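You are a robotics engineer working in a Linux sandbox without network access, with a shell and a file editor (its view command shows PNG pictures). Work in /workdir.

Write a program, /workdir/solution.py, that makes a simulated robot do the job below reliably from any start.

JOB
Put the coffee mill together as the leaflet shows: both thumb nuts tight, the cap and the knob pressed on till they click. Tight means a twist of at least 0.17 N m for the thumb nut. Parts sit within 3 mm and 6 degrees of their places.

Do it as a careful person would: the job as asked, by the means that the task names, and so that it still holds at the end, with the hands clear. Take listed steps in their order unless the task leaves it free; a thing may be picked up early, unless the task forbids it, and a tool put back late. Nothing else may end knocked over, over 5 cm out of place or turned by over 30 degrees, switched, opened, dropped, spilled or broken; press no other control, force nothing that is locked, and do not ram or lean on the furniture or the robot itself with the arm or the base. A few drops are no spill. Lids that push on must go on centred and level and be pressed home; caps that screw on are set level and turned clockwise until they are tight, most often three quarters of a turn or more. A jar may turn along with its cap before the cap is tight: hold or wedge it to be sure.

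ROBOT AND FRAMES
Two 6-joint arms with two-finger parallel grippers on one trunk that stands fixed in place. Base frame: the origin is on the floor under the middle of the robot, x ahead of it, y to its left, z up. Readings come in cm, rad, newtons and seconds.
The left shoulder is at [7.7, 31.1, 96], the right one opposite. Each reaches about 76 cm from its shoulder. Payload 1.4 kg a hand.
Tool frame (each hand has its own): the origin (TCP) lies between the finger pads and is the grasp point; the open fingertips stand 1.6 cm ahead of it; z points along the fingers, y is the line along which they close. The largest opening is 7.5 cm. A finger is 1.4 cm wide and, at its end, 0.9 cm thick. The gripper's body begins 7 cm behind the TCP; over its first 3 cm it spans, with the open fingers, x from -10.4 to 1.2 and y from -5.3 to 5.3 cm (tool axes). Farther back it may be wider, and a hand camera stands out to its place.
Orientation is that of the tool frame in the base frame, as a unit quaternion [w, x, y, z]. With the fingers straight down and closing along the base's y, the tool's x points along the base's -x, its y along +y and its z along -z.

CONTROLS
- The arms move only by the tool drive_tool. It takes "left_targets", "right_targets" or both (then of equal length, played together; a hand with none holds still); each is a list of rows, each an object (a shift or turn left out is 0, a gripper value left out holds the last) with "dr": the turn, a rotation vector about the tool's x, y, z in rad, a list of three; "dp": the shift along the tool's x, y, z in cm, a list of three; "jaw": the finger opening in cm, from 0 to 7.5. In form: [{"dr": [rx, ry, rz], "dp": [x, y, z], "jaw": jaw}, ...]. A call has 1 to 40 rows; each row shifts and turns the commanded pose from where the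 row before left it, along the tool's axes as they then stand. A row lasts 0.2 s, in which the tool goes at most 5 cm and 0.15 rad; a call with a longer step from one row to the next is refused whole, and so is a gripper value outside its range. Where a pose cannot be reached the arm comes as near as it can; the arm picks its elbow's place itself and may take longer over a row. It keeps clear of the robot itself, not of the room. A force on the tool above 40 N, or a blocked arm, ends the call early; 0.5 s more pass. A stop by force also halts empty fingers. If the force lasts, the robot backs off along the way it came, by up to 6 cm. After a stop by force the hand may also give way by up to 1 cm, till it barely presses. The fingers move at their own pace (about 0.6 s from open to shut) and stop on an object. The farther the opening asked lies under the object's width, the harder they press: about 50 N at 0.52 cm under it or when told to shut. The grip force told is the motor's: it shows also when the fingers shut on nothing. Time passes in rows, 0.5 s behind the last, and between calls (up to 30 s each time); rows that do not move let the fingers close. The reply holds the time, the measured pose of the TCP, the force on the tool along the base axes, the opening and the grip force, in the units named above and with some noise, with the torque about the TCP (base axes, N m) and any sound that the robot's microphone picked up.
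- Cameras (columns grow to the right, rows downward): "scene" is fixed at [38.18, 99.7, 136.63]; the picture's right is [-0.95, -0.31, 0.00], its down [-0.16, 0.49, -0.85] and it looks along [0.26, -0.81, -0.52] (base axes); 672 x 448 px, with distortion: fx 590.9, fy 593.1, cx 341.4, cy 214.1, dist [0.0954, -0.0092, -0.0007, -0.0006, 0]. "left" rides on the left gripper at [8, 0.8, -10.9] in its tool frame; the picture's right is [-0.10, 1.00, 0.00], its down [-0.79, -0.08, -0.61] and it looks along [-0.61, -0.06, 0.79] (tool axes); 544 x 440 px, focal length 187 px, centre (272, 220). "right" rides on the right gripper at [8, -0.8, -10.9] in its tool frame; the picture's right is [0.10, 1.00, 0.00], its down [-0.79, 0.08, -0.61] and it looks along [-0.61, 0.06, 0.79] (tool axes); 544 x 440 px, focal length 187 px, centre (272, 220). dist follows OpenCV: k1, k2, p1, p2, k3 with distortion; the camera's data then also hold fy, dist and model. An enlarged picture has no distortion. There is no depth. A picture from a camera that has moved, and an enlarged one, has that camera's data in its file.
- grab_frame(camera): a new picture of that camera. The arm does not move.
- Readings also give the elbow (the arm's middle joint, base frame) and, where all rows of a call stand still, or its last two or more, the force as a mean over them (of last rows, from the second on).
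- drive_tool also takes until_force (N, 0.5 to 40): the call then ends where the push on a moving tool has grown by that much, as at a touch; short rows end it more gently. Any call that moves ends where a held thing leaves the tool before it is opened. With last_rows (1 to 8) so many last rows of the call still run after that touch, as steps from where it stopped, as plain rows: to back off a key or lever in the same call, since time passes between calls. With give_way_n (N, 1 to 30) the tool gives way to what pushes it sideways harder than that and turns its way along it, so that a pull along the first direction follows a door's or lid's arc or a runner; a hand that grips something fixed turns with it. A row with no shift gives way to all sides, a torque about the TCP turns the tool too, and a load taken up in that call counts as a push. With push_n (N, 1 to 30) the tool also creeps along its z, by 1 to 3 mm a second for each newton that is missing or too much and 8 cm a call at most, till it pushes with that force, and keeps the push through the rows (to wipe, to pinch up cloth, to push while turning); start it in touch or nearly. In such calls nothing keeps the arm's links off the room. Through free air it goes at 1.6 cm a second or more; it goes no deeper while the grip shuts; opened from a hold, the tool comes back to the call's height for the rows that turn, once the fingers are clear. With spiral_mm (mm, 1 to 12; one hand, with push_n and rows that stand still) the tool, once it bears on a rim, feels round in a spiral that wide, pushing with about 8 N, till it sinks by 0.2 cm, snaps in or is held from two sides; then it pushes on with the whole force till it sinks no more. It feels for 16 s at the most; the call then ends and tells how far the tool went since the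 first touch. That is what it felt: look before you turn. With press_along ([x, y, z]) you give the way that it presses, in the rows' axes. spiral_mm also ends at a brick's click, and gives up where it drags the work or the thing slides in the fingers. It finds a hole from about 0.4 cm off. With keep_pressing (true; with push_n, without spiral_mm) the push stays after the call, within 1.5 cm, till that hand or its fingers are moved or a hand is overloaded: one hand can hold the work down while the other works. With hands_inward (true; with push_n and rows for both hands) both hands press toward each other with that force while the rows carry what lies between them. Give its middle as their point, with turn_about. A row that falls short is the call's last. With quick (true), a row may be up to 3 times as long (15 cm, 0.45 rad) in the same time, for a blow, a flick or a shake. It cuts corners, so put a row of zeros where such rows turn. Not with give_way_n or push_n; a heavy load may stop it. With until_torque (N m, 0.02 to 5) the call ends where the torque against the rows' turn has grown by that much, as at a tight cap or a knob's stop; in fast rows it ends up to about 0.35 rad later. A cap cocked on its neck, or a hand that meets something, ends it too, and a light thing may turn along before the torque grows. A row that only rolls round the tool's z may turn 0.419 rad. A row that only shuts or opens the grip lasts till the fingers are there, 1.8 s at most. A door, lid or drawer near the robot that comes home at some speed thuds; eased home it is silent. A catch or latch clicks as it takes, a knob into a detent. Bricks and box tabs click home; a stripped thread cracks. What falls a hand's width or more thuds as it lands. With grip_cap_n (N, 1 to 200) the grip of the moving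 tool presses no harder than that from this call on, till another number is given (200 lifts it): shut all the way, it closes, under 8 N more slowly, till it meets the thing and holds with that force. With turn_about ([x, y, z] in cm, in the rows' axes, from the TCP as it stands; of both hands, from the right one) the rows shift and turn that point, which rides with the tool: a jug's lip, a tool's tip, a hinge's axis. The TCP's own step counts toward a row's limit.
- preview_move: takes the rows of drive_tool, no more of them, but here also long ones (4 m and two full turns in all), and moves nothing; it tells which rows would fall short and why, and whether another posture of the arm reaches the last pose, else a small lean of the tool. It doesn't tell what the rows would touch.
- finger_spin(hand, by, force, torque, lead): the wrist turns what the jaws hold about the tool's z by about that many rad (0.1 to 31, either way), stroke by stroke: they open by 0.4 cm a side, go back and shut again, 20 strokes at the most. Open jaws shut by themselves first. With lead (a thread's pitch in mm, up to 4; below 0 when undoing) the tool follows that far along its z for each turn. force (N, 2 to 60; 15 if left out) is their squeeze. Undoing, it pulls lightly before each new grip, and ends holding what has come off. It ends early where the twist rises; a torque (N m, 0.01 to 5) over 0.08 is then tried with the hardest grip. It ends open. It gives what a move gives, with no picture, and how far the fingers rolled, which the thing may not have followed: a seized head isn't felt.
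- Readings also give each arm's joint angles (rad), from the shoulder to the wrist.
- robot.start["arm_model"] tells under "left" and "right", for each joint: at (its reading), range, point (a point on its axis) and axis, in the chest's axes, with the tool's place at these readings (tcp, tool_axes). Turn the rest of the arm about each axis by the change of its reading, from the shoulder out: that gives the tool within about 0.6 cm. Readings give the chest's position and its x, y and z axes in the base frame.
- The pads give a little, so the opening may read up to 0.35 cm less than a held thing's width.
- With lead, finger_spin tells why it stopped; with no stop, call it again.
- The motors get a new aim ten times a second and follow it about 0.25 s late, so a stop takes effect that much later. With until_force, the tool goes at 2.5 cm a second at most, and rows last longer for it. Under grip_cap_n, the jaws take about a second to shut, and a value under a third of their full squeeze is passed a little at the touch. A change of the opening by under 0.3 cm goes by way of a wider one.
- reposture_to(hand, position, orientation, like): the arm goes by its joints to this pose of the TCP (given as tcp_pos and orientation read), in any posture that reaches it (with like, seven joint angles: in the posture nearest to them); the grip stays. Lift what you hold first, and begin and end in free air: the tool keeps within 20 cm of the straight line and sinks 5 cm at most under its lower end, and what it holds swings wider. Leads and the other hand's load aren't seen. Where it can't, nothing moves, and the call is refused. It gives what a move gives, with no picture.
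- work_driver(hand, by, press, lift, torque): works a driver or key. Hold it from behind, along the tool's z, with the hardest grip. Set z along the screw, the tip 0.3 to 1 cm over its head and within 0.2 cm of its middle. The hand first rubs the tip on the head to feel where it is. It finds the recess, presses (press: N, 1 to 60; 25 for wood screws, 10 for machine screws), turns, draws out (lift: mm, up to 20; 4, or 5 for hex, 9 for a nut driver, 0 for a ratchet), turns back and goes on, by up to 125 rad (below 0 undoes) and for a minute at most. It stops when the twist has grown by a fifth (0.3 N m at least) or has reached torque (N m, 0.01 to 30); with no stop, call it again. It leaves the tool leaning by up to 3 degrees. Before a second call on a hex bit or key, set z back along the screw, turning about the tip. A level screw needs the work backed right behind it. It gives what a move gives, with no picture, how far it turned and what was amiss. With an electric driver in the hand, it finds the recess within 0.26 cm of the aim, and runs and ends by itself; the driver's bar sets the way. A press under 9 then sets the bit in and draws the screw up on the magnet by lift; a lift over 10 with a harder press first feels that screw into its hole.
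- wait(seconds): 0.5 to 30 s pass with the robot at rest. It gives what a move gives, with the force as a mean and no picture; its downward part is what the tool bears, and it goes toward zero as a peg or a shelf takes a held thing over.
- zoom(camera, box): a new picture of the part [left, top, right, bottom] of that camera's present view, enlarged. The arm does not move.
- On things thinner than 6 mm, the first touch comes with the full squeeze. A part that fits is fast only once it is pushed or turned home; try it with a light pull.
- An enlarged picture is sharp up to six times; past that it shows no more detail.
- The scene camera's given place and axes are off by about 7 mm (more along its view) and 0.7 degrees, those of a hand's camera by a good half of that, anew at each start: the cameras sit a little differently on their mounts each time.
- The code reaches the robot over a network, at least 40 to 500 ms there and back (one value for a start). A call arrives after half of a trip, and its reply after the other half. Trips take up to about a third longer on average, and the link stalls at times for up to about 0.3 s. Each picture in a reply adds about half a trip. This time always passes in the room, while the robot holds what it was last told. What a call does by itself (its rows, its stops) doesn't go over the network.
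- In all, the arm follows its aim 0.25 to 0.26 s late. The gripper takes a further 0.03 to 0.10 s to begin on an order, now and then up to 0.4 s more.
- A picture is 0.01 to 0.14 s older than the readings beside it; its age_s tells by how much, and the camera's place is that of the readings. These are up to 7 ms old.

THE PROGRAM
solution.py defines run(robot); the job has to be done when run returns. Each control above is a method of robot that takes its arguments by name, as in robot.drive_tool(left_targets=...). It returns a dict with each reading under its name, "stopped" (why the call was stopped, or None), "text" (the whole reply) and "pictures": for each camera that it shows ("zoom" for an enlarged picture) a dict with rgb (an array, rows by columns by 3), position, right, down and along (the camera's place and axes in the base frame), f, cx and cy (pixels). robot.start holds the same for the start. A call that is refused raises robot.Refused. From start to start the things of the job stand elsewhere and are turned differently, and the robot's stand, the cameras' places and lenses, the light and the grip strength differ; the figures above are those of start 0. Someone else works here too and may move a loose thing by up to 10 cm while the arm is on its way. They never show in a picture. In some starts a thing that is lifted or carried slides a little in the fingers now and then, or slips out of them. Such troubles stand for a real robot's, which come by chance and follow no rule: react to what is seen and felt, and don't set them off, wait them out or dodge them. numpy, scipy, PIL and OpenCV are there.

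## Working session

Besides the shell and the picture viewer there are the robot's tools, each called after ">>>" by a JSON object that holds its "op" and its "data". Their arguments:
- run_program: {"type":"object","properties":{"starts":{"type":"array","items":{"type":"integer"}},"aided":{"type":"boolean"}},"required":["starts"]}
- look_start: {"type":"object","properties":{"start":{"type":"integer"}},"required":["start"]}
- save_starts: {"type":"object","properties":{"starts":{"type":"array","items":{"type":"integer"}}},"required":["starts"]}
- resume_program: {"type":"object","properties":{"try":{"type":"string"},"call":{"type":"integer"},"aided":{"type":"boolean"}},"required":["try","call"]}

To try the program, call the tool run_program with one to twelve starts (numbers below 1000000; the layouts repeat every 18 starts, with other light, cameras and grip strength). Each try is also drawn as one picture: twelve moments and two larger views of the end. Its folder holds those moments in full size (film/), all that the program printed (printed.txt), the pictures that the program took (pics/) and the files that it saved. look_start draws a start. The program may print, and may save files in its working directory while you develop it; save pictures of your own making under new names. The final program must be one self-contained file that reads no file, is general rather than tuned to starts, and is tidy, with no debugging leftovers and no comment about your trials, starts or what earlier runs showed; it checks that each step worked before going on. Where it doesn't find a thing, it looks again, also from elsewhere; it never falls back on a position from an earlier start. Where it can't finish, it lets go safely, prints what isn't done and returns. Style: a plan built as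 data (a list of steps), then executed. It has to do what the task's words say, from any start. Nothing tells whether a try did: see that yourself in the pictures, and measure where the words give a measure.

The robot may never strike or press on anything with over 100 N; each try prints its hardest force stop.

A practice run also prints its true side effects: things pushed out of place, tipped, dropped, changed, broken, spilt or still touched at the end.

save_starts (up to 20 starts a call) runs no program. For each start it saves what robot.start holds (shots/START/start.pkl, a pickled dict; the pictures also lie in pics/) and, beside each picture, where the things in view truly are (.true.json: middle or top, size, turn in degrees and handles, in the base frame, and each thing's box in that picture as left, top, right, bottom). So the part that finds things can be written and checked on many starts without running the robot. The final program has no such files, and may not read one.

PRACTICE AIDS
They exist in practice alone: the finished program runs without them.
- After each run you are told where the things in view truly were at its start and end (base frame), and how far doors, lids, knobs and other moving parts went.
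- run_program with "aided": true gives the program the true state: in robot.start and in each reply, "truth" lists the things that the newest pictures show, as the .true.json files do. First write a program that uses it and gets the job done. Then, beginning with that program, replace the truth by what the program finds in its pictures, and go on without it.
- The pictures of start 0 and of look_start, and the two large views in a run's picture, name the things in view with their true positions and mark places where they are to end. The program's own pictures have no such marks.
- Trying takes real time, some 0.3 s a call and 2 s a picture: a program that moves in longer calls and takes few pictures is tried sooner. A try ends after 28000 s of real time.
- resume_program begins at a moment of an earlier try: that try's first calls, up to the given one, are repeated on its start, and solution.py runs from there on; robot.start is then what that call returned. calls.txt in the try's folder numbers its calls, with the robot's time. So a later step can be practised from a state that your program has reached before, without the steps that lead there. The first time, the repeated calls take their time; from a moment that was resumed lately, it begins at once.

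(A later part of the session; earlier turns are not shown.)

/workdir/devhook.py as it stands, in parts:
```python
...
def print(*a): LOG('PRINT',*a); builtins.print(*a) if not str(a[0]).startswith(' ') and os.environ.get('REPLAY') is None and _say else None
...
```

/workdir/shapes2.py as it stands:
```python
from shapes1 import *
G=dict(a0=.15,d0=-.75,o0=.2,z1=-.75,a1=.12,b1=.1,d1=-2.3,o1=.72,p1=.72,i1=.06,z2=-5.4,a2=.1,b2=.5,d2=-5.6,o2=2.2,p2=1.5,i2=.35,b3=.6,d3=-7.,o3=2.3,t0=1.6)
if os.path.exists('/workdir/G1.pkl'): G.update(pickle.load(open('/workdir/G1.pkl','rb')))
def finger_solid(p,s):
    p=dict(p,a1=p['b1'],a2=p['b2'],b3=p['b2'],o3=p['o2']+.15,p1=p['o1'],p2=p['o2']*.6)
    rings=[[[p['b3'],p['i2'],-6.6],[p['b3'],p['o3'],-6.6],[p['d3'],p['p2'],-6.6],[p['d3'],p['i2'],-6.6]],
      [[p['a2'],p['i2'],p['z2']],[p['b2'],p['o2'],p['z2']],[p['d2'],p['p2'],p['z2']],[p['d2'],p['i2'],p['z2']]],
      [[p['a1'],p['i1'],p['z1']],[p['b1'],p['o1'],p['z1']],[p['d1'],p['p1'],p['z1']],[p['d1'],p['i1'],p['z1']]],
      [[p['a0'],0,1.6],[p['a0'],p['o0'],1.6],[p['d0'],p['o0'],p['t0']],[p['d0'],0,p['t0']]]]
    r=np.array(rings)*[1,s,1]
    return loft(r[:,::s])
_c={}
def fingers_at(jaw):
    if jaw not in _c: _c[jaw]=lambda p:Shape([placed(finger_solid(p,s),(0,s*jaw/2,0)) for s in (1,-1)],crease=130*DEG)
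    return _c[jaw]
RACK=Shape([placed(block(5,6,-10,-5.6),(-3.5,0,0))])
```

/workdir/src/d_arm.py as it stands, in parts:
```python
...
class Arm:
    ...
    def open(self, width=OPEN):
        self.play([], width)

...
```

```bash
cd /workdir && ls runs | tail -20; for s in 3 14; do echo == $s; cut -c1-220 runs/009_start$s/log.txt; done; ls runs/009_start3 runs/009_start3/ov
```

```text
004_start0
004_start5
005_start0
006_start0
006_start1
006_start12
006_start15
006_start2
006_start4
006_start6
006_start9
007_start0
007_start1
007_start2
008_start0
008_start1
009_start14
009_start17
009_start3
009_start6
== 3
[1 3s]    TEXT ["left joints allow a turn about the tool's z of: [2.094, -2.094]"] None
[1 3s]    play left 12 at [ 36.04  21.97 100.66] lag [ 0.36  0.43 -0.89 -0.1   0.54  0.37] F [-0.4  1.6 -0.6] M [-0.02  0.   -0.03] jaw 7.5
[2 3s] camera left [  7.87   1.12 -10.8 ] 0.84
[3 6s]    TEXT ["right joints allow a turn about the tool's z of: [2.094, -2.094]"] None
[3 6s]    play right 5 at [ 36.01 -22.03 101.17] lag [-0.24 -0.69  0.79 -0.64 -0.36 -0.29] F [0.5 0.5 1. ] M [-0.02 -0.01 -0.03] jaw 7.5
[4 6s] camera right [  8.01  -0.54 -11.41] 0.86
[6 6s]   learn left surprise [-0.41  0.61 -0.61] [ 4.72  3.68 -1.4 ] rest 0.009 {'mill': 0.74}
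[7 6s]   learn left surprise [-0.02  0.    0.03] [0.03 0.04 0.01] rest 0.001 {'mill': 0.76}
[8 15s]    TEXT ["left joints allow a turn about the tool's z of: [2.094, -2.094]"] None
[8 15s]    play left 7 at [40.47 34.14 92.04] lag [-0.28  0.66 -0.67 -0.19 -0.21  0.49] F [-1.1 -0.6 -1. ] M [ 0.01  0.03 -0.02] jaw 7.5
[9 15s]   learn left surprise [ 0.42 -0.76 -0.  ] [-0.21  0.07  0.28] rest 0.001 {'mill': 0.77, 'tray': 0.74}
[11 15s]   examine grounds cup 0.72 [42.45 43.12 74.52] -85.8 hue [ 0.38 -0.75]
[11 15s] find grounds cup [42.45 43.12 74.52] cpu 5.3
[11 15s] find hopper None cpu 5.4
[12 15s]   examine crank 0.44 [70.79 22.68 75.53] 81.6 hue [ 0.1  -0.17]
[12 15s] find crank None cpu 14.9
[13 15s]   examine spindle 0.62 [64.55 31.04 74.5 ] 4.7 hue [ 0.07 -0.1 ]
[13 15s] find spindle [64.55 31.04 74.5 ] cpu 0.6
[14 15s]   examine ring burr 0.77 [45.11 29.68 74.51] 3.8 hue [ 0.02 -0.03]
[14 15s] find ring burr [45.11 29.68 74.51] cpu 3.7
[14 15s] find hopper cover None cpu 0.6
[15 15s]   examine cone burr 0.74 [55.12 30.36 74.48] 6.6 hue [ 0.11 -0.19]
[15 15s] find cone burr [55.12 30.36 74.48] cpu 0.8
[15 15s] find setting ring None cpu 0.2
[15 15s] find crank knob None cpu 0.2
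[16 15s]   examine thumb nut 0.71 [62.84 39.9  74.49] 0.0 hue [ 0.18 -0.67]
[16 15s] find thumb nut [62.84 39.9  74.49] cpu 0.4
[17 15s]   examine coil spring -inf [56.56 30.28 74.5 ] 0.0 hue [ 0.11 -0.2 ]
[18 15s]   examine coil spring 0.72 [56.46 39.49 74.5 ] 0.0 hue [ 0.09 -0.11]
[18 15s] find coil spring [56.46 39.49 74.5 ] cpu 0.7
[18 15s] find spindle cap None cpu 0.5
[18 15s] find thumb nut None cpu 0.5
[20 15s]   learn right surprise [-1.7  -0.04  0.68] [ 0.88 -3.07 -1.45] rest 0.001 {'mill': 0.74}
[21 15s]   learn right surprise [-0.03 -0.04 -0.  ] [ 0.03  0.04 -0.04] rest 0.022 {'mill': 0.77, 'tray': 0.84}
[22 60s]    TEXT ["right joints allow a turn about the tool's z of: [2.094, -2.094]"] None
[22 60s]    play right 6 at [ 40.14 -20.11  91.55] lag [ 0.33  0.48 -0.23  0.01 -0.2   0.04] F [-2.4 -0.9 -0.1] M [ 0.02  0.01 -0.02] jaw 7.5
[23 60s]   learn right surprise [-0.11 -0.28 -0.35] [ 0.3  -0.   -0.26] rest 0.001 {'mill': 0.8, 'tray': 0.84}
[25 60s]   examine hopper 0.83 [ 63.31 -14.8   74.46] 91.2 hue [ 0.57 -0.57]
[25 60s] find hopper [ 63.31 -14.8   74.46] cpu 5.0
[26 60s]   examine crank 0.8 [ 43.1  -13.36  75.52] -88.7 hue [ 0.03 -0.09]
[26 60s] find crank [ 43.1  -13.36  75.52] cpu 16.9
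[27 60s]   examine hopper cover 0.76 [ 53.1  -10.12  74.49] 0.0 hue [ 0.04 -0.09]
[27 60s] find hopper cover [ 53.1  -10.12  74.49] cpu 0.8
[28 60s]   examine setting ring 0.75 [ 43.43 -26.5   74.52] 0.0 hue [-0.57 -0.89]
[28 60s] find setting ring [ 43.43 -26.5   74.52] cpu 0.7
[29 60s]   examine crank knob 0.77 [ 53.43 -24.63  74.41] 0.0 hue [ 0.86 -0.15]
[29 60s] find crank knob [ 53.43 -24.63  74.41] cpu 0.5
[29 60s] find thumb nut None cpu 0.6
[30 60s]   examine spindle cap 0.83 [ 53.25 -17.62  74.45] 0.0 hue [ 0.12 -0.76]
[30 60s] find spindle cap [ 53.25 -17.62  74.45] cpu 0.6
[30 60s] find thumb nut None cpu 0.5
[30 60s] PRINT mill [0. 0. 0.] 0.0
[30 60s] PRINT tray [-28.73   1.27   0.  ] 4.0
[30 60s] PRINT tray [25.65  1.1   0.  ] 1.6
[30 60s] PRINT grounds cup [-34.4  -10.27   0.52] 4.7
[30 60s] PRINT spindle [-22.48  11.92   0.5 ] 95.1
[30 60s] PRINT ring burr [-20.98  -7.52   0.51] 94.2
[30 60s] PRINT cone burr [-21.74   2.49   0.48] 97.0
[30 60s] PRINT thumb nut [-31.33  10.14   0.49] 90.4
[30 60s] PRINT coil spring [-30.87   3.77   0.5 ] 90.4
[30 60s] PRINT hopper [23.37 11.    0.46] 181.6
[30 60s] PRINT crank [22.07 -9.22  1.52] 1.7
[30 60s] PRINT hopper cover [18.76  0.76  0.49] 90.4
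[30 60s] PRINT setting ring [35.21 -8.8   0.52] 90.4
[30 60s] PRINT crank knob [33.26  1.19  0.41] 90.4
[30 60s] PRINT spindle cap [26.26  0.96  0.45] 90.4
[30 60s] cpu 74.470115871
== 14
[1 3s]    TEXT ["left joints allow a turn about the tool's z of: [2.094, -2.094]"] None
[1 3s]    play left 11 at [ 35.96  21.91 100.85] lag [ 0.05  0.25 -0.23 -0.89  0.16  0.  ] F [-1.   1.1 -1. ] M [ 0.03 -0.03 -0.03] jaw 7.5
[2 3s] camera left [  8.27   1.17 -10.27] 0.85
[3 6s]    TEXT ["right joints allow a turn about the tool's z of: [2.094, -2.094]"] None
[3 6s]    play right 12 at [ 36.06 -21.99 100.74] lag [ 0.41  0.23 -0.5  -0.48  0.57  0.39] F [-1.4 -0.1 -1.4] M [ 0.01 -0.01  0.01] jaw 7.5
[4 6s] camera right [  7.57  -0.53 -10.76] 0.86
[6 6s]   learn left surprise [ 0.41 -0.14  1.24] [-2.33 -5.42  0.16] rest 0.011 {'mill': 0.76}
[7 6s]   learn left surprise [-0.01  0.01  0.02] [0.02 0.02 0.  ] rest 0.0 {'mill': 0.8}
[8 16s]    TEXT ["left joints allow a turn about the tool's z of: [2.269, -2.094]"] None
[8 16s]    play left 8 at [27.65 32.55 92.77] lag [-0.3   0.05 -0.2   0.01  0.42 -0.56] F [ 1.6 -0.8  0.9] M [-0.03  0.04  0.  ] jaw 7.5
[9 16s] Traceback (most recent call last):
  File "solution.py", line 1135, in run
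    try: _run(Proxy(robot))
         ~~~~^^^^^^^^^^^^^^
  File "solution.py", line 1045, in run
    bench.orient(arm)
    ~~~~~~~~~~~~^^^^^
  File "solution.py", line 966, in orient
    raise Trouble(f"the {arm.side} camera does not make out the mill and the trays")
<run_path>.Trouble: the left camera does not make out the mill and the trays

[9 16s] cpu 8.551018188
runs/009_start3:
calls.txt
film
film.png
log.txt
ov
pics
printed.txt
replies.pkl
solution.py

runs/009_start3/ov:
0006_learn_left.jpg
0007_learn_left.jpg
0009_learn_left.jpg
0011_examine_grounds_cup.jpg
0012_examine_crank.jpg
0013_examine_spindle.jpg
0014_examine_ring_burr.jpg
0015_examine_cone_burr.jpg
0016_examine_thumb_nut.jpg
0017_examine_coil_spring.jpg
0018_examine_coil_spring.jpg
0020_learn_right.jpg
0021_learn_right.jpg
0023_learn_right.jpg
0025_examine_hopper.jpg
0026_examine_crank.jpg
0027_examine_hopper_cover.jpg
0028_examine_setting_ring.jpg
0029_examine_crank_knob.jpg
0030_examine_spindle_cap.jpg
```

```bash
cd /workdir && python -c "
import pickle
T=pickle.load(open('truth0.pkl','rb'))
print(type(T)); 
k=list(T)[3]; print(T[k])
"; cat shots/3/pics/000_scene.true.json | head -60; cat plot.py | head -40; cat mont.py
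```

```text
<class 'dict'>
[{'name': 'coffee mill', 'centre': [53.0, 9.3, 79.6], 'size': [17.0, 13.0, 11.2], 'yaw': -89.0, 'tilt': 0, 'foot_top_z': [74.0, 85.2], 'box': [308, 206, 399, 264]}, {'name': 'grounds cup', 'centre': [45.9, 43.7, 76.6], 'size': [7.0, 11.3, 4.3], 'yaw': -85.0, 'tilt': 0, 'foot_top_z': [74.5, 78.8], 'box': [459, 200, 525, 240]}, {'name': 'mill spindle', 'centre': [65.4, 31.9, 81.4], 'size': [1.6, 1.6, 13.8], 'yaw': -85.0, 'tilt': 0, 'foot_top_z': [74.5, 88.3], 'box': [400, 264, 429, 303]}, {'name': 'cone burr', 'centre': [55.9, 31.1, 76.3], 'size': [2.8, 2.8, 3.6], 'yaw': -85.0, 'tilt': 0, 'foot_top_z': [74.5, 78.1], 'box': [409, 237, 425, 251]}, {'name': 'coil spring', 'centre': [57.1, 40.2, 75.7], 'size': [1.7, 1.7, 2.4], 'yaw': -85.0, 'tilt': 0, 'foot_top_z': [74.5, 76.9], 'box': [438, 243, 450, 252]}, {'name': 'ring burr', 'centre': [46.0, 30.2, 76.0], 'size': [4.4, 4.4, 3.0], 'yaw': -85.0, 'tilt': 0, 'foot_top_z': [74.5, 77.5], 'box': [421, 205, 452, 226]}, {'name': 'bean hopper', 'centre': [64.4, -13.8, 77.2], 'size': [14.6, 6.1, 5.5], 'yaw': -87.0, 'tilt': 0, 'foot_top_z': [74.5, 80.0], 'box': [231, 246, 281, 274]}, {'name': 'hopper cover', 'centre': [54.2, -9.2, 75.5], 'size': [6.0, 6.0, 2.1], 'yaw': -87.0, 'tilt': 0, 'foot_top_z': [74.5, 76.6], 'box': [263, 220, 286, 238]}, {'name': 'setting ring', 'centre': [44.9, -25.9, 75.1], 'size': [3.4, 3.4, 1.2], 'yaw': -87.0, 'tilt': 0, 'foot_top_z': [74.5, 75.7], 'box': [196, 186, 213, 202]}, {'name': 'mill crank', 'centre': [44.5, -16.2, 76.8], 'size': [9.2, 2.2, 2.7], 'yaw': -87.0, 'tilt': 0, 'foot_top_z': [75.5, 78.2], 'box': [227, 193, 269, 204]}, {'name': 'thumb nut', 'centre': [63.0, 47.3, 75.3], 'size': [2.4, 2.4, 1.6], 'yaw': -85.0, 'tilt': 0, 'foot_top_z': [74.5, 76.1], 'box': [446, 256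, 457, 264]}, {'name': 'thumb nut', 'centre': [63.6, 40.8, 75.3], 'size': [2.4, 2.4, 1.6], 'yaw': -85.0, 'tilt': 0, 'foot_top_z': [74.5, 76.1], 'box': [426, 257, 436, 265]}, {'name': 'spindle cap', 'centre': [54.5, -16.7, 75.3], 'size': [1.8, 1.8, 1.6], 'yaw': -87.0, 'tilt': 0, 'foot_top_z': [74.5, 76.1], 'box': [242, 224, 250, 233]}, {'name': 'crank knob', 'centre': [54.8, -23.7, 76.3], 'size': [2.8, 2.8, 3.6], 'yaw': -87.0, 'tilt': 0, 'foot_top_z': [74.5, 78.0], 'box': [219, 224, 223, 238]}, {'name': 'crank tray', 'centre': [54.5, -16.2, 74.9], 'size': [26.0, 32.0, 1.8], 'yaw': -87.0, 'tilt': 0, 'foot_top_z': [74.0, 75.8], 'box': [183, 167, 307, 266]}, {'name': 'duster', 'centre': [47.4, 62.4, 74.7], 'corners': [[57.5, 70.1, 74.5], [38.9, 70.2, 74.7], [38.8, 54.6, 75.3], [57.5, 55.2, 74.1]], 'top_z': 76.7, 'box': [485, 197, 544, 252]}]
{"time_s": 0.0, "things": [{"name": "coffee mill", "centre": [53.0, 9.3, 79.6], "size": [17.0, 13.0, 11.2], "yaw": -89.0, "tilt": 0, "foot_top_z": [74.0, 85.2], "box": [337, 206, 410, 273]}, {"name": "grounds cup", "centre": [45.9, 43.7, 76.6], "size": [7.0, 11.3, 4.3], "yaw": -85.0, "tilt": 0, "foot_top_z": [74.5, 78.8], "box": [314, 295, 380, 334]}, {"name": "mill spindle", "centre": [65.4, 31.9, 81.4], "size": [1.6, 1.6, 13.8], "yaw": -85.0, "tilt": 0, "foot_top_z": [74.5, 88.3], "box": [279, 220, 287, 276]}, {"name": "cone burr", "centre": [55.9, 31.1, 76.3], "size": [2.8, 2.8, 3.6], "yaw": -85.0, "tilt": 0, "foot_top_z": [74.5, 78.1], "box": [319, 270, 332, 291]}, {"name": "coil spring", "centre": [57.1, 40.2, 75.7], "size": [1.7, 1.7, 2.4], "yaw": -85.0, "tilt": 0, "foot_top_z": [74.5, 76.9], "box": [297, 292, 306, 307]}, {"name": "ring burr", "centre": [46.0, 30.2, 76.0], "size": [4.4, 4.4, 3.0], "yaw": -85.0, "tilt": 0, "foot_top_z":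 [74.5, 77.5], "box": [360, 277, 386, 300]}, {"name": "bean hopper", "centre": [64.4, -13.8, 77.2], "size": [14.6, 6.1, 5.5], "yaw": -87.0, "tilt": 0, "foot_top_z": [74.5, 80.0], "box": [352, 202, 374, 217]}, {"name": "hopper cover", "centre": [54.2, -9.2, 75.5], "size": [6.0, 6.0, 2.1], "yaw": -87.0, "tilt": 0, "foot_top_z": [74.5, 76.6]}, {"name": "setting ring", "centre": [44.9, -25.9, 75.1], "size": [3.4, 3.4, 1.2], "yaw": -87.0, "tilt": 0, "foot_top_z": [74.5, 75.7], "box": [437, 214, 449, 222]}, {"name": "mill crank", "centre": [44.5, -16.2, 76.8], "size": [9.2, 2.2, 2.7], "yaw": -87.0, "tilt": 0, "foot_top_z": [75.5, 78.2], "box": [429, 213, 442, 232]}, {"name": "thumb nut", "centre": [63.0, 47.3, 75.3], "size": [2.4, 2.4, 1.6], "yaw": -85.0, "tilt": 0, "foot_top_z": [74.5, 76.1], "box": [248, 305, 263, 317]}, {"name": "thumb nut", "centre": [63.6, 40.8, 75.3], "size": [2.4, 2.4, 1.6], "yaw": -85.0, "tilt": 0, "foot_top_z": [74.5, 76.1], "box": [264, 291, 276, 303]}, {"name": "spindle cap", "centre": [54.5, -16.7, 75.3], "size": [1.8, 1.8, 1.6], "yaw": -87.0, "tilt": 0, "foot_top_z": [74.5, 76.1]}, {"name": "crank knob", "centre": [54.8, -23.7, 76.3], "size": [2.8, 2.8, 3.6], "yaw": -87.0, "tilt": 0, "foot_top_z": [74.5, 78.0], "box": [402, 206, 412, 219]}, {"name": "crank tray", "centre": [54.5, -16.2, 74.9], "size": [26.0, 32.0, 1.8], "yaw": -87.0, "tilt": 0, "foot_top_z": [74.0, 75.8], "box": [330, 208, 466, 248]}, {"name": "duster", "centre": [47.4, 62.4, 74.7], "corners": [[57.5, 70.1, 74.5], [38.9, 70.2, 74.7], [38.8, 54.6, 75.3], [57.5, 55.2, 74.1]], "top_z": 76.7, "box": [209, 330, 365, 414]}]}import cv2,numpy as np
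COL=[(0,0,220),(220,80,0),(0,150,0),(160,0,160),(0,150,200),(80,80,80),(150,150,0)]
def plot(series,title='',w=330,h=260,line=False):
    im=np.full((h,w,3),255,np.uint8)
    X=np.concatenate([np.ravel(s[0]) for s in series]); Y=np.concatenate([np.ravel(s[1]) for s in series])
    x0,x1,y0,y1=X.min(),X.max()+1e-9,Y.min(),Y.max()+1e-9
    f=lambda x,y:(int(40+(x-x0)/(x1-x0)*(w-50)),int(h-20-(y-y0)/(y1-y0)*(h-45)))
    def ticks(a,b):
        s=10**np.floor(np.log10((b-a)/3)); s*=[1,2,5][int(np.searchsorted([6,14],(b-a)/s))]; return np.arange(np.ceil(a/s),np.floor(b/s)+1)*s
    for t in ticks(x0,x1): cv2.line(im,f(t,y0),f(t,y1),(220,)*3); cv2.putText(im,'%g'%round(t,6),(f(t,y0)[0]-8,h-5),0,.35,(0,0,0))
    for t in ticks(y0,y1): cv2.line(im,f(x0,t),f(x1,t),(220,)*3); cv2.putText(im,'%g'%round(t,6),(2,f(x0,t)[1]+3),0,.35,(0,0,0))
    for k,(x,y) in enumerate(series):
        P=[f(a,b) for a,b in zip(x,y)]
        for p in P: cv2.circle(im,p,2,COL[k%7],-1)
        if line: cv2.polylines(im,[np.array(P)],False,COL[k%7],1,cv2.LINE_AA)
    cv2.putText(im,title,(45,14),0,.45,(0,0,0),1,cv2.LINE_AA)
    return im
def sheet(ims,cols,out='/workdir/v/a.png'):
    ims=ims+[np.full_like(ims[0],255)]*(-len(ims)%cols)
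    cv2.imwrite(out,np.vstack([np.hstack(ims[k:k+cols]) for k in range(0,len(ims),cols)]))
import sys, cv2, numpy as np
def mont(files, out, cols=2, scale=1.0, labels=None):
    ims=[cv2.imread(f) if isinstance(f,str) else f for f in files]
    h=max(i.shape[0] for i in ims); w=max(i.shape[1] for i in ims)
    rows=(len(ims)+cols-1)//cols
    M=np.zeros((rows*h,cols*w,3),np.uint8)
    for k,i in enumerate(ims):
        r,c=divmod(k,cols); M[r*h:r*h+i.shape[0],c*w:c*w+i.shape[1]]=i
        lab = labels[k] if labels else (files[k].split('/')[-1][:-4] if isinstance(files[k],str) else '')
        cv2.putText(M,lab,(c*w+4,r*h+16),0,0.55,(0,255,255),1,cv2.LINE_AA)
    if scale!=1: M=cv2.resize(M,None,fx=scale,fy=scale,interpolation=cv2.INTER_AREA if scale<1 else cv2.INTER_CUBIC)
    cv2.imwrite(out,M)
if __name__=='__main__':
    mont(sys.argv[4:],sys.argv[1],int(sys.argv[2]),float(sys.argv[3]))
```

```bash
cd /workdir && export OMP_NUM_THREADS=1; ls runs/009_start14/pics runs/009_start3/pics | head -60; python mont.py v/a.png 2 1.2 runs/009_start14/ov/0007_learn_left.jpg $(ls runs/009_start14/pics/*.png | tail -1) runs/009_start3/ov/0009_learn_left.jpg runs/009_start3/ov/0023_learn_right.jpg; for s in 6 17; do grep -E "find|PRINT|surprise|camera" runs/009_start$s/log.txt | grep -v None | cut -c1-150; done
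```

```text
runs/009_start14/pics:
000_left.json
000_left.png
000_right.json
000_right.png
000_scene.json
000_scene.png
002_zoom.json
002_zoom.png
005_zoom.json
005_zoom.png
006_left.json
006_left.png
007_zoom.json
007_zoom.png
008_left.json
008_left.png
011_left.json
011_left.png

runs/009_start3/pics:
000_left.json
000_left.png
000_right.json
000_right.png
000_scene.json
000_scene.png
002_zoom.json
002_zoom.png
005_zoom.json
005_zoom.png
006_left.json
006_left.png
007_zoom.json
007_zoom.png
008_left.json
008_left.png
011_left.json
011_left.png
012_zoom.json
012_zoom.png
013_zoom.json
013_zoom.png
015_zoom.json
015_zoom.png
017_zoom.json
017_zoom.png
018_zoom.json
018_zoom.png
019_zoom.json
019_zoom.png
021_zoom.json
021_zoom.png
022_zoom.json
022_zoom.png
023_zoom.json
023_zoom.png
024_right.json
024_right.png
025_zoom.json
[2 3s] camera left [  7.39   1.09 -10.65] 0.86
[4 7s] camera right [  7.64  -0.99 -11.01] 0.84
[6 7s]   learn left surprise [ 0.15 -0.02  0.93] [-1.16 -4.38  0.35] rest 0.005 {'mill': 0.77}
[7 7s]   learn left surprise [-0.01  0.    0.02] [0.04 0.01 0.01] rest 0.001 {'mill': 0.77}
[9 16s]   learn left surprise [-0.76  0.26 -0.13] [-0.82 -0.12  0.01] rest 0.004 {'mill': 0.77, 'tray': 0.86}
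[11 16s] find grounds cup [42.63 42.26 74.53] cpu 5.0
[12 16s] find spindle [66.52 29.09 74.51] cpu 0.5
[13 16s] find ring burr [44.75 28.72 74.49] cpu 2.9
[14 16s] find cone burr [54.71 29.05 74.48] cpu 0.8
[15 16s] find thumb nut [62.76 38.31 74.48] cpu 0.4
[17 16s] find coil spring [56.38 38.12 74.49] cpu 0.7
[18 16s] find thumb nut [62.52 44.75 74.48] cpu 0.4
[20 16s]   learn right surprise [2.67 0.14 0.18] [-4.27  0.45  9.87] rest 0.019 {'mill': 0.75}
[21 16s]   learn right surprise [-0.02 -0.06 -0.01] [ 0.06 -0.   -0.02] rest 0.011 {'mill': 0.71, 'tray': 0.8}
[23 59s]   learn right surprise [-0.09  0.03 -0.12] [0.26 0.14 0.12] rest 0.003 {'mill': 0.74, 'tray': 0.84}
[25 59s] find hopper [ 66.88 -18.35  74.5 ] cpu 5.0
[26 59s] find crank [ 46.48 -19.21  75.55] cpu 19.3
[27 59s] find hopper cover [ 56.02 -14.79  74.5 ] cpu 0.7
[28 59s] find setting ring [ 48.44 -32.25  74.52] cpu 0.6
[29 59s] find crank knob [ 58.12 -29.14  74.42] cpu 0.4
[30 59s] find spindle cap [ 57.08 -22.21  74.45] cpu 0.5
[30 59s] PRINT mill [0. 0. 0.] 0.0
[30 59s] PRINT tray [-26.17 -14.76   0.  ] 25.9
[30 59s] PRINT tray [25.13 12.36  0.  ] 31.9
[30 59s] PRINT grounds cup [-27.44 -27.01   0.53] 25.8
[30 59s] PRINT spindle [-25.08   0.18   0.51] 109.1
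[30 59s] PRINT ring burr [-15.92 -19.58   0.49] 116.6
[30 59s] PRINT cone burr [-20.26 -10.61   0.48] 112.8
[30 59s] PRINT thumb nut [-31.99  -7.     0.48] 113.9
[30 59s] PRINT coil spring [-29.23 -12.76   0.49] 113.9
[30 59s] PRINT thumb nut [-37.78  -9.84   0.48] 113.9
[30 59s] PRINT hopper [18.14 19.72  0.5 ] 212.0
[30 59s] PRINT crank [27.2   1.42  1.55] 32.3
[30 59s] PRINT hopper cover [19.29  8.35  0.5 ] 113.9
[30 59s] PRINT setting ring [38.32  8.5   0.52] 113.9
[30 59s] PRINT crank knob [31.56 16.09  0.42] 113.9
[30 59s] PRINT spindle cap [25.64 12.33  0.45] 113.9
[2 4s] camera left [  8.42   0.94 -11.69] 0.85
[4 7s] camera right [  7.48  -0.87 -10.73] 0.85
[6 7s]   learn left surprise [0.54 0.36 0.1 ] [ 1.44  0.44 -2.84] rest 0.0 {'mill': 0.77}
[7 7s]   learn left surprise [-0.   -0.    0.01] [ 0.01 -0.   -0.01] rest 0.002 {'mill': 0.77}
[9 16s]   learn left surprise [ 0.67 -0.4  -0.15] [-0.26  0.21 -0.3 ] rest 0.001 {'mill': 0.8, 'tray': 0.85}
[11 16s] find grounds cup [40.66 51.33 74.51] cpu 4.6
[12 16s] find spindle [60.77 36.25 74.5 ] cpu 0.6
[13 16s] find ring burr [41.38 37.61 74.54] cpu 3.2
[14 16s] find cone burr [51.37 36.9  74.48] cpu 0.6
[15 16s] find thumb nut [60.78 51.66 74.48] cpu 0.5
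[16 16s] find coil spring [53.94 45.7  74.51] cpu 0.5
[19 16s] find thumb nut [60.31 45.19 74.49] cpu 0.6
[21 16s]   learn right surprise [-2.18 -0.24 -0.39] [ 0.96  2.95 -2.87] rest 0.003 {'mill': 0.74}
[22 16s]   learn right surprise [-0.03 -0.05  0.01] [-0.03 -0.02 -0.01] rest 0.004 {'mill': 0.77, 'tray': 0.82}
[24 57s]   learn right surprise [ 0.56 -0.2   0.11] [ 0.3   0.08 -0.22] rest 0.0 {'mill': 0.74, 'tray': 0.77}
[26 57s] find hopper [57.78 -9.81 74.39] cpu 6.0
[27 57s] find crank [37.61 -7.9  75.49] cpu 19.6
[28 57s] find hopper cover [47.65 -4.91 74.42] cpu 0.8
[29 57s] find setting ring [ 37.59 -20.98  74.51] cpu 0.5
[30 57s] find crank knob [ 47.59 -19.36  74.37] cpu 0.5
[31 57s] find spindle cap [ 47.57 -12.4   74.42] cpu 0.8
[31 57s] PRINT mill [0. 0. 0.] 0.0
[31 57s] PRINT tray [-24.58   2.88   0.  ] -11.2
[31 57s] PRINT tray [30.3 -6.8  0. ] -7.2
[31 57s] PRINT grounds cup [-32.99  -6.07   0.51] -11.3
[31 57s] PRINT spindle [-15.46  11.95   0.5 ] 81.4
[31 57s] PRINT ring burr [-19.29  -7.11   0.54] 78.8
[31 57s] PRINT cone burr [-17.31   2.71   0.48] 76.4
[31 57s] PRINT thumb nut [-30.73  13.93   0.48] 82.6
[31 57s] PRINT coil spring [-25.7    6.39   0.51] 82.6
[31 57s] PRINT thumb nut [-24.38  12.63   0.49] 82.6
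[31 57s] PRINT hopper [29.85  3.08  0.39] -7.6
[31 57s] PRINT crank [ 25.37 -16.67   1.49] -7.6
[31 57s] PRINT hopper cover [23.69 -6.34  0.42] 82.6
[31 57s] PRINT setting ring [ 38.34 -18.37   0.51] 82.6
[31 57s] PRINT crank knob [38.01 -8.24  0.37] 82.6
[31 57s] PRINT spindle cap [31.11 -7.37  0.42] 82.6
```

View /workdir/v/a.png

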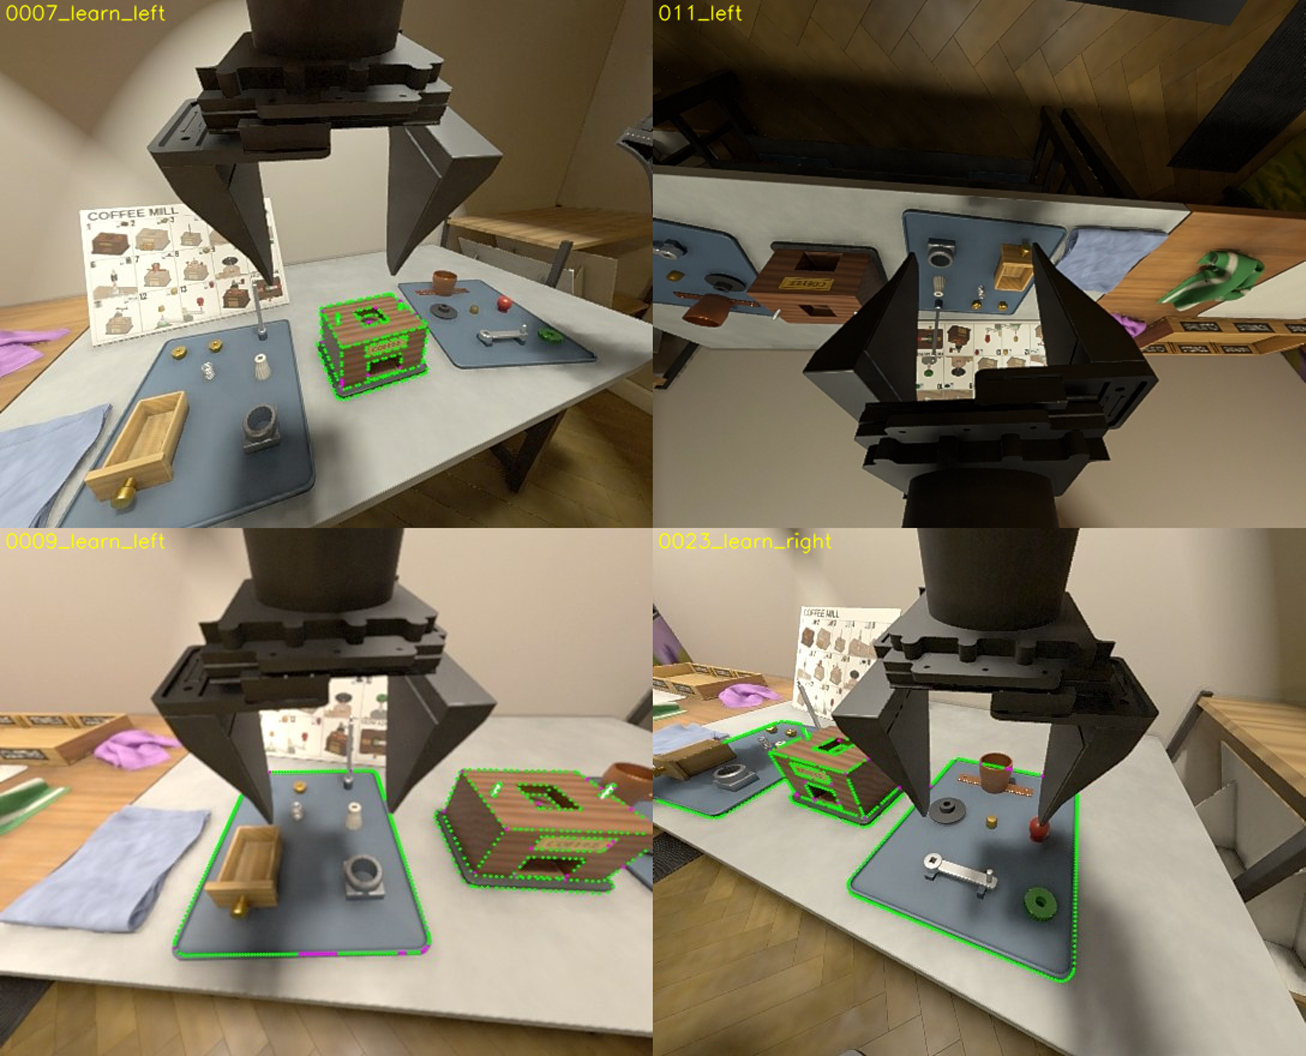

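```bash
cd /workdir && grep -h examine runs/009_*/log.txt | awk '{$1="";$2="";print}' | sed 's/\[[^]]*\]//' | sort | cut -c1-80 | awk '{printf "%s | ", $0} NR%2==0{print ""}'; python - <<'E'
import pickle,numpy as np
s=pickle.load(open('/workdir/shots/0/start.pkl','rb'))
print(s['arm_model']['left'])
E
sed -n 1,200p shapes2.py | grep -n -i -E "rest|stand|holder" | head
```

```text
  examine coil spring -inf  0.0 hue [ 0.08 -0.22] |   examine coil spring -inf  0.0 hue [ 0.11 -0.2 ] | 
  examine coil spring 0.69  0.0 hue [ 0.03 -0.1 ] |   examine coil spring 0.72  -0.0 hue [ 0.08 -0.1 ] | 
  examine coil spring 0.72  0.0 hue [ 0.09 -0.11] |   examine cone burr 0.73  -6.2 hue [ 0.1 -0.19] | 
  examine cone burr 0.74  6.6 hue [ 0.11 -0.19] |   examine cone burr 0.76  -1.2 hue [ 0.07 -0.21] | 
  examine crank 0.44  81.6 hue [ 0.1 -0.17] |   examine crank 0.78  -81.6 hue [ 0.09 -0.15] | 
  examine crank 0.79  -90.2 hue [ 0.06 -0.12] |   examine crank 0.8  -88.7 hue [ 0.03 -0.09] | 
  examine crank knob 0.76  0.0 hue [ 0.36 -0.18] |   examine crank knob 0.77  0.0 hue [ 0.86 -0.15] | 
  examine crank knob 0.78  -0.0 hue [ 1.12 -0.15] |   examine grounds cup 0.67  -88.1 hue [ 0.33 -0.75] | 
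  examine grounds cup 0.7  -93.9 hue [ 0.35 -0.67] |   examine grounds cup 0.72  -85.8 hue [ 0.38 -0.75] | 
  examine hopper 0.83  -90.3 hue [ 0.58 -0.6 ] |   examine hopper 0.83  91.2 hue [ 0.57 -0.57] | 
  examine hopper 0.83  98.1 hue [ 0.63 -0.62] |   examine hopper cover 0.74  0.0 hue [ 0.07 -0.12] | 
  examine hopper cover 0.76  0.0 hue [ 0.04 -0.09] |   examine hopper cover 0.77  -0.0 hue [ 0.1 -0.14] | 
  examine ring burr 0.75  -3.8 hue [-0. -0.04] |   examine ring burr 0.77  2.7 hue [-0.01 -0.05] | 
  examine ring burr 0.77  3.8 hue [ 0.02 -0.03] |   examine setting ring 0.71  0.0 hue [-0.5 -1.04] | 
  examine setting ring 0.75  0.0 hue [-0.57 -0.89] |   examine setting ring 0.77  -0.0 hue [-0.52 -0.82] | 
  examine spindle 0.62  4.7 hue [ 0.07 -0.1 ] |   examine spindle 0.63  -4.9 hue [ 0.04 -0.13] | 
  examine spindle 0.72  -1.3 hue [ 0.04 -0.07] |   examine spindle cap 0.34  0.0 hue [ 0.07 -0.1 ] | 
  examine spindle cap 0.82  -0.0 hue [ 0.13 -0.59] |   examine spindle cap 0.83  0.0 hue [ 0.12 -0.76] | 
  examine spindle cap 0.84  0.0 hue [ 0.19 -0.85] |   examine thumb nut 0.7  0.0 hue [ 0.11 -0.64] | 
  examine thumb nut 0.71  -0.0 hue [ 0.15 -0.74] |   examine thumb nut 0.71  0.0 hue [ 0.13 -0.69] | 
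  examine thumb nut 0.71  0.0 hue [ 0.18 -0.67] |   examine thumb nut 0.74  -0.0 hue [ 0.12 -0.69] | 
{'at': [-0.58434, 0.08866, 0.0, 1.66836, 1.38265, 1.58005, -0.58032], 'range': [[-2.58309, 3.01942], [-1.53589, 2.05949], [0.0, 0.0], [0.03491, 3.05433], [-1.53589, 1.53589], [0.03491, 3.10669], [-2.05949, 2.05949]], 'point': [[6.0, 30.0, -4.09], [7.67, 31.1, 0.0], [7.67, 31.1, 0.0], [9.62, 32.39, 26.3], [30.63, 46.29, 27.66], [33.93, 48.48, 20.27], [30.62, 46.33, 16.73]], 'axis': [[0.0, 0.0, -1.0], [-0.5517, 0.8341, 0.0], [0.0, 0.0, 0.0], [-0.5517, 0.8341, 0.0], [-0.5517, 0.8341, 0.0], [0.8341, 0.5517, 0.002], [0.0034, -0.0088, 1.0]], 'slides': [False, False, False, False, False, False, False], 'tcp': [26.18, 46.42, 3.64], 'tool_axes': [[-1.0, -0.0041, 0.0034], [-0.0041, 1.0, 0.0088], [-0.0034, 0.0088, -1.0]]}
```

```bash
cd /workdir && export OMP_NUM_THREADS=1; python mont.py v/a.png 3 0.8 runs/009_start3/ov/0013*.jpg runs/009_start3/ov/0026*.jpg runs/009_start3/ov/0025*.jpg runs/009_start3/ov/0015*.jpg runs/009_start3/ov/0018*.jpg runs/009_start3/ov/0029*.jpg
```

```text
(no output)
```

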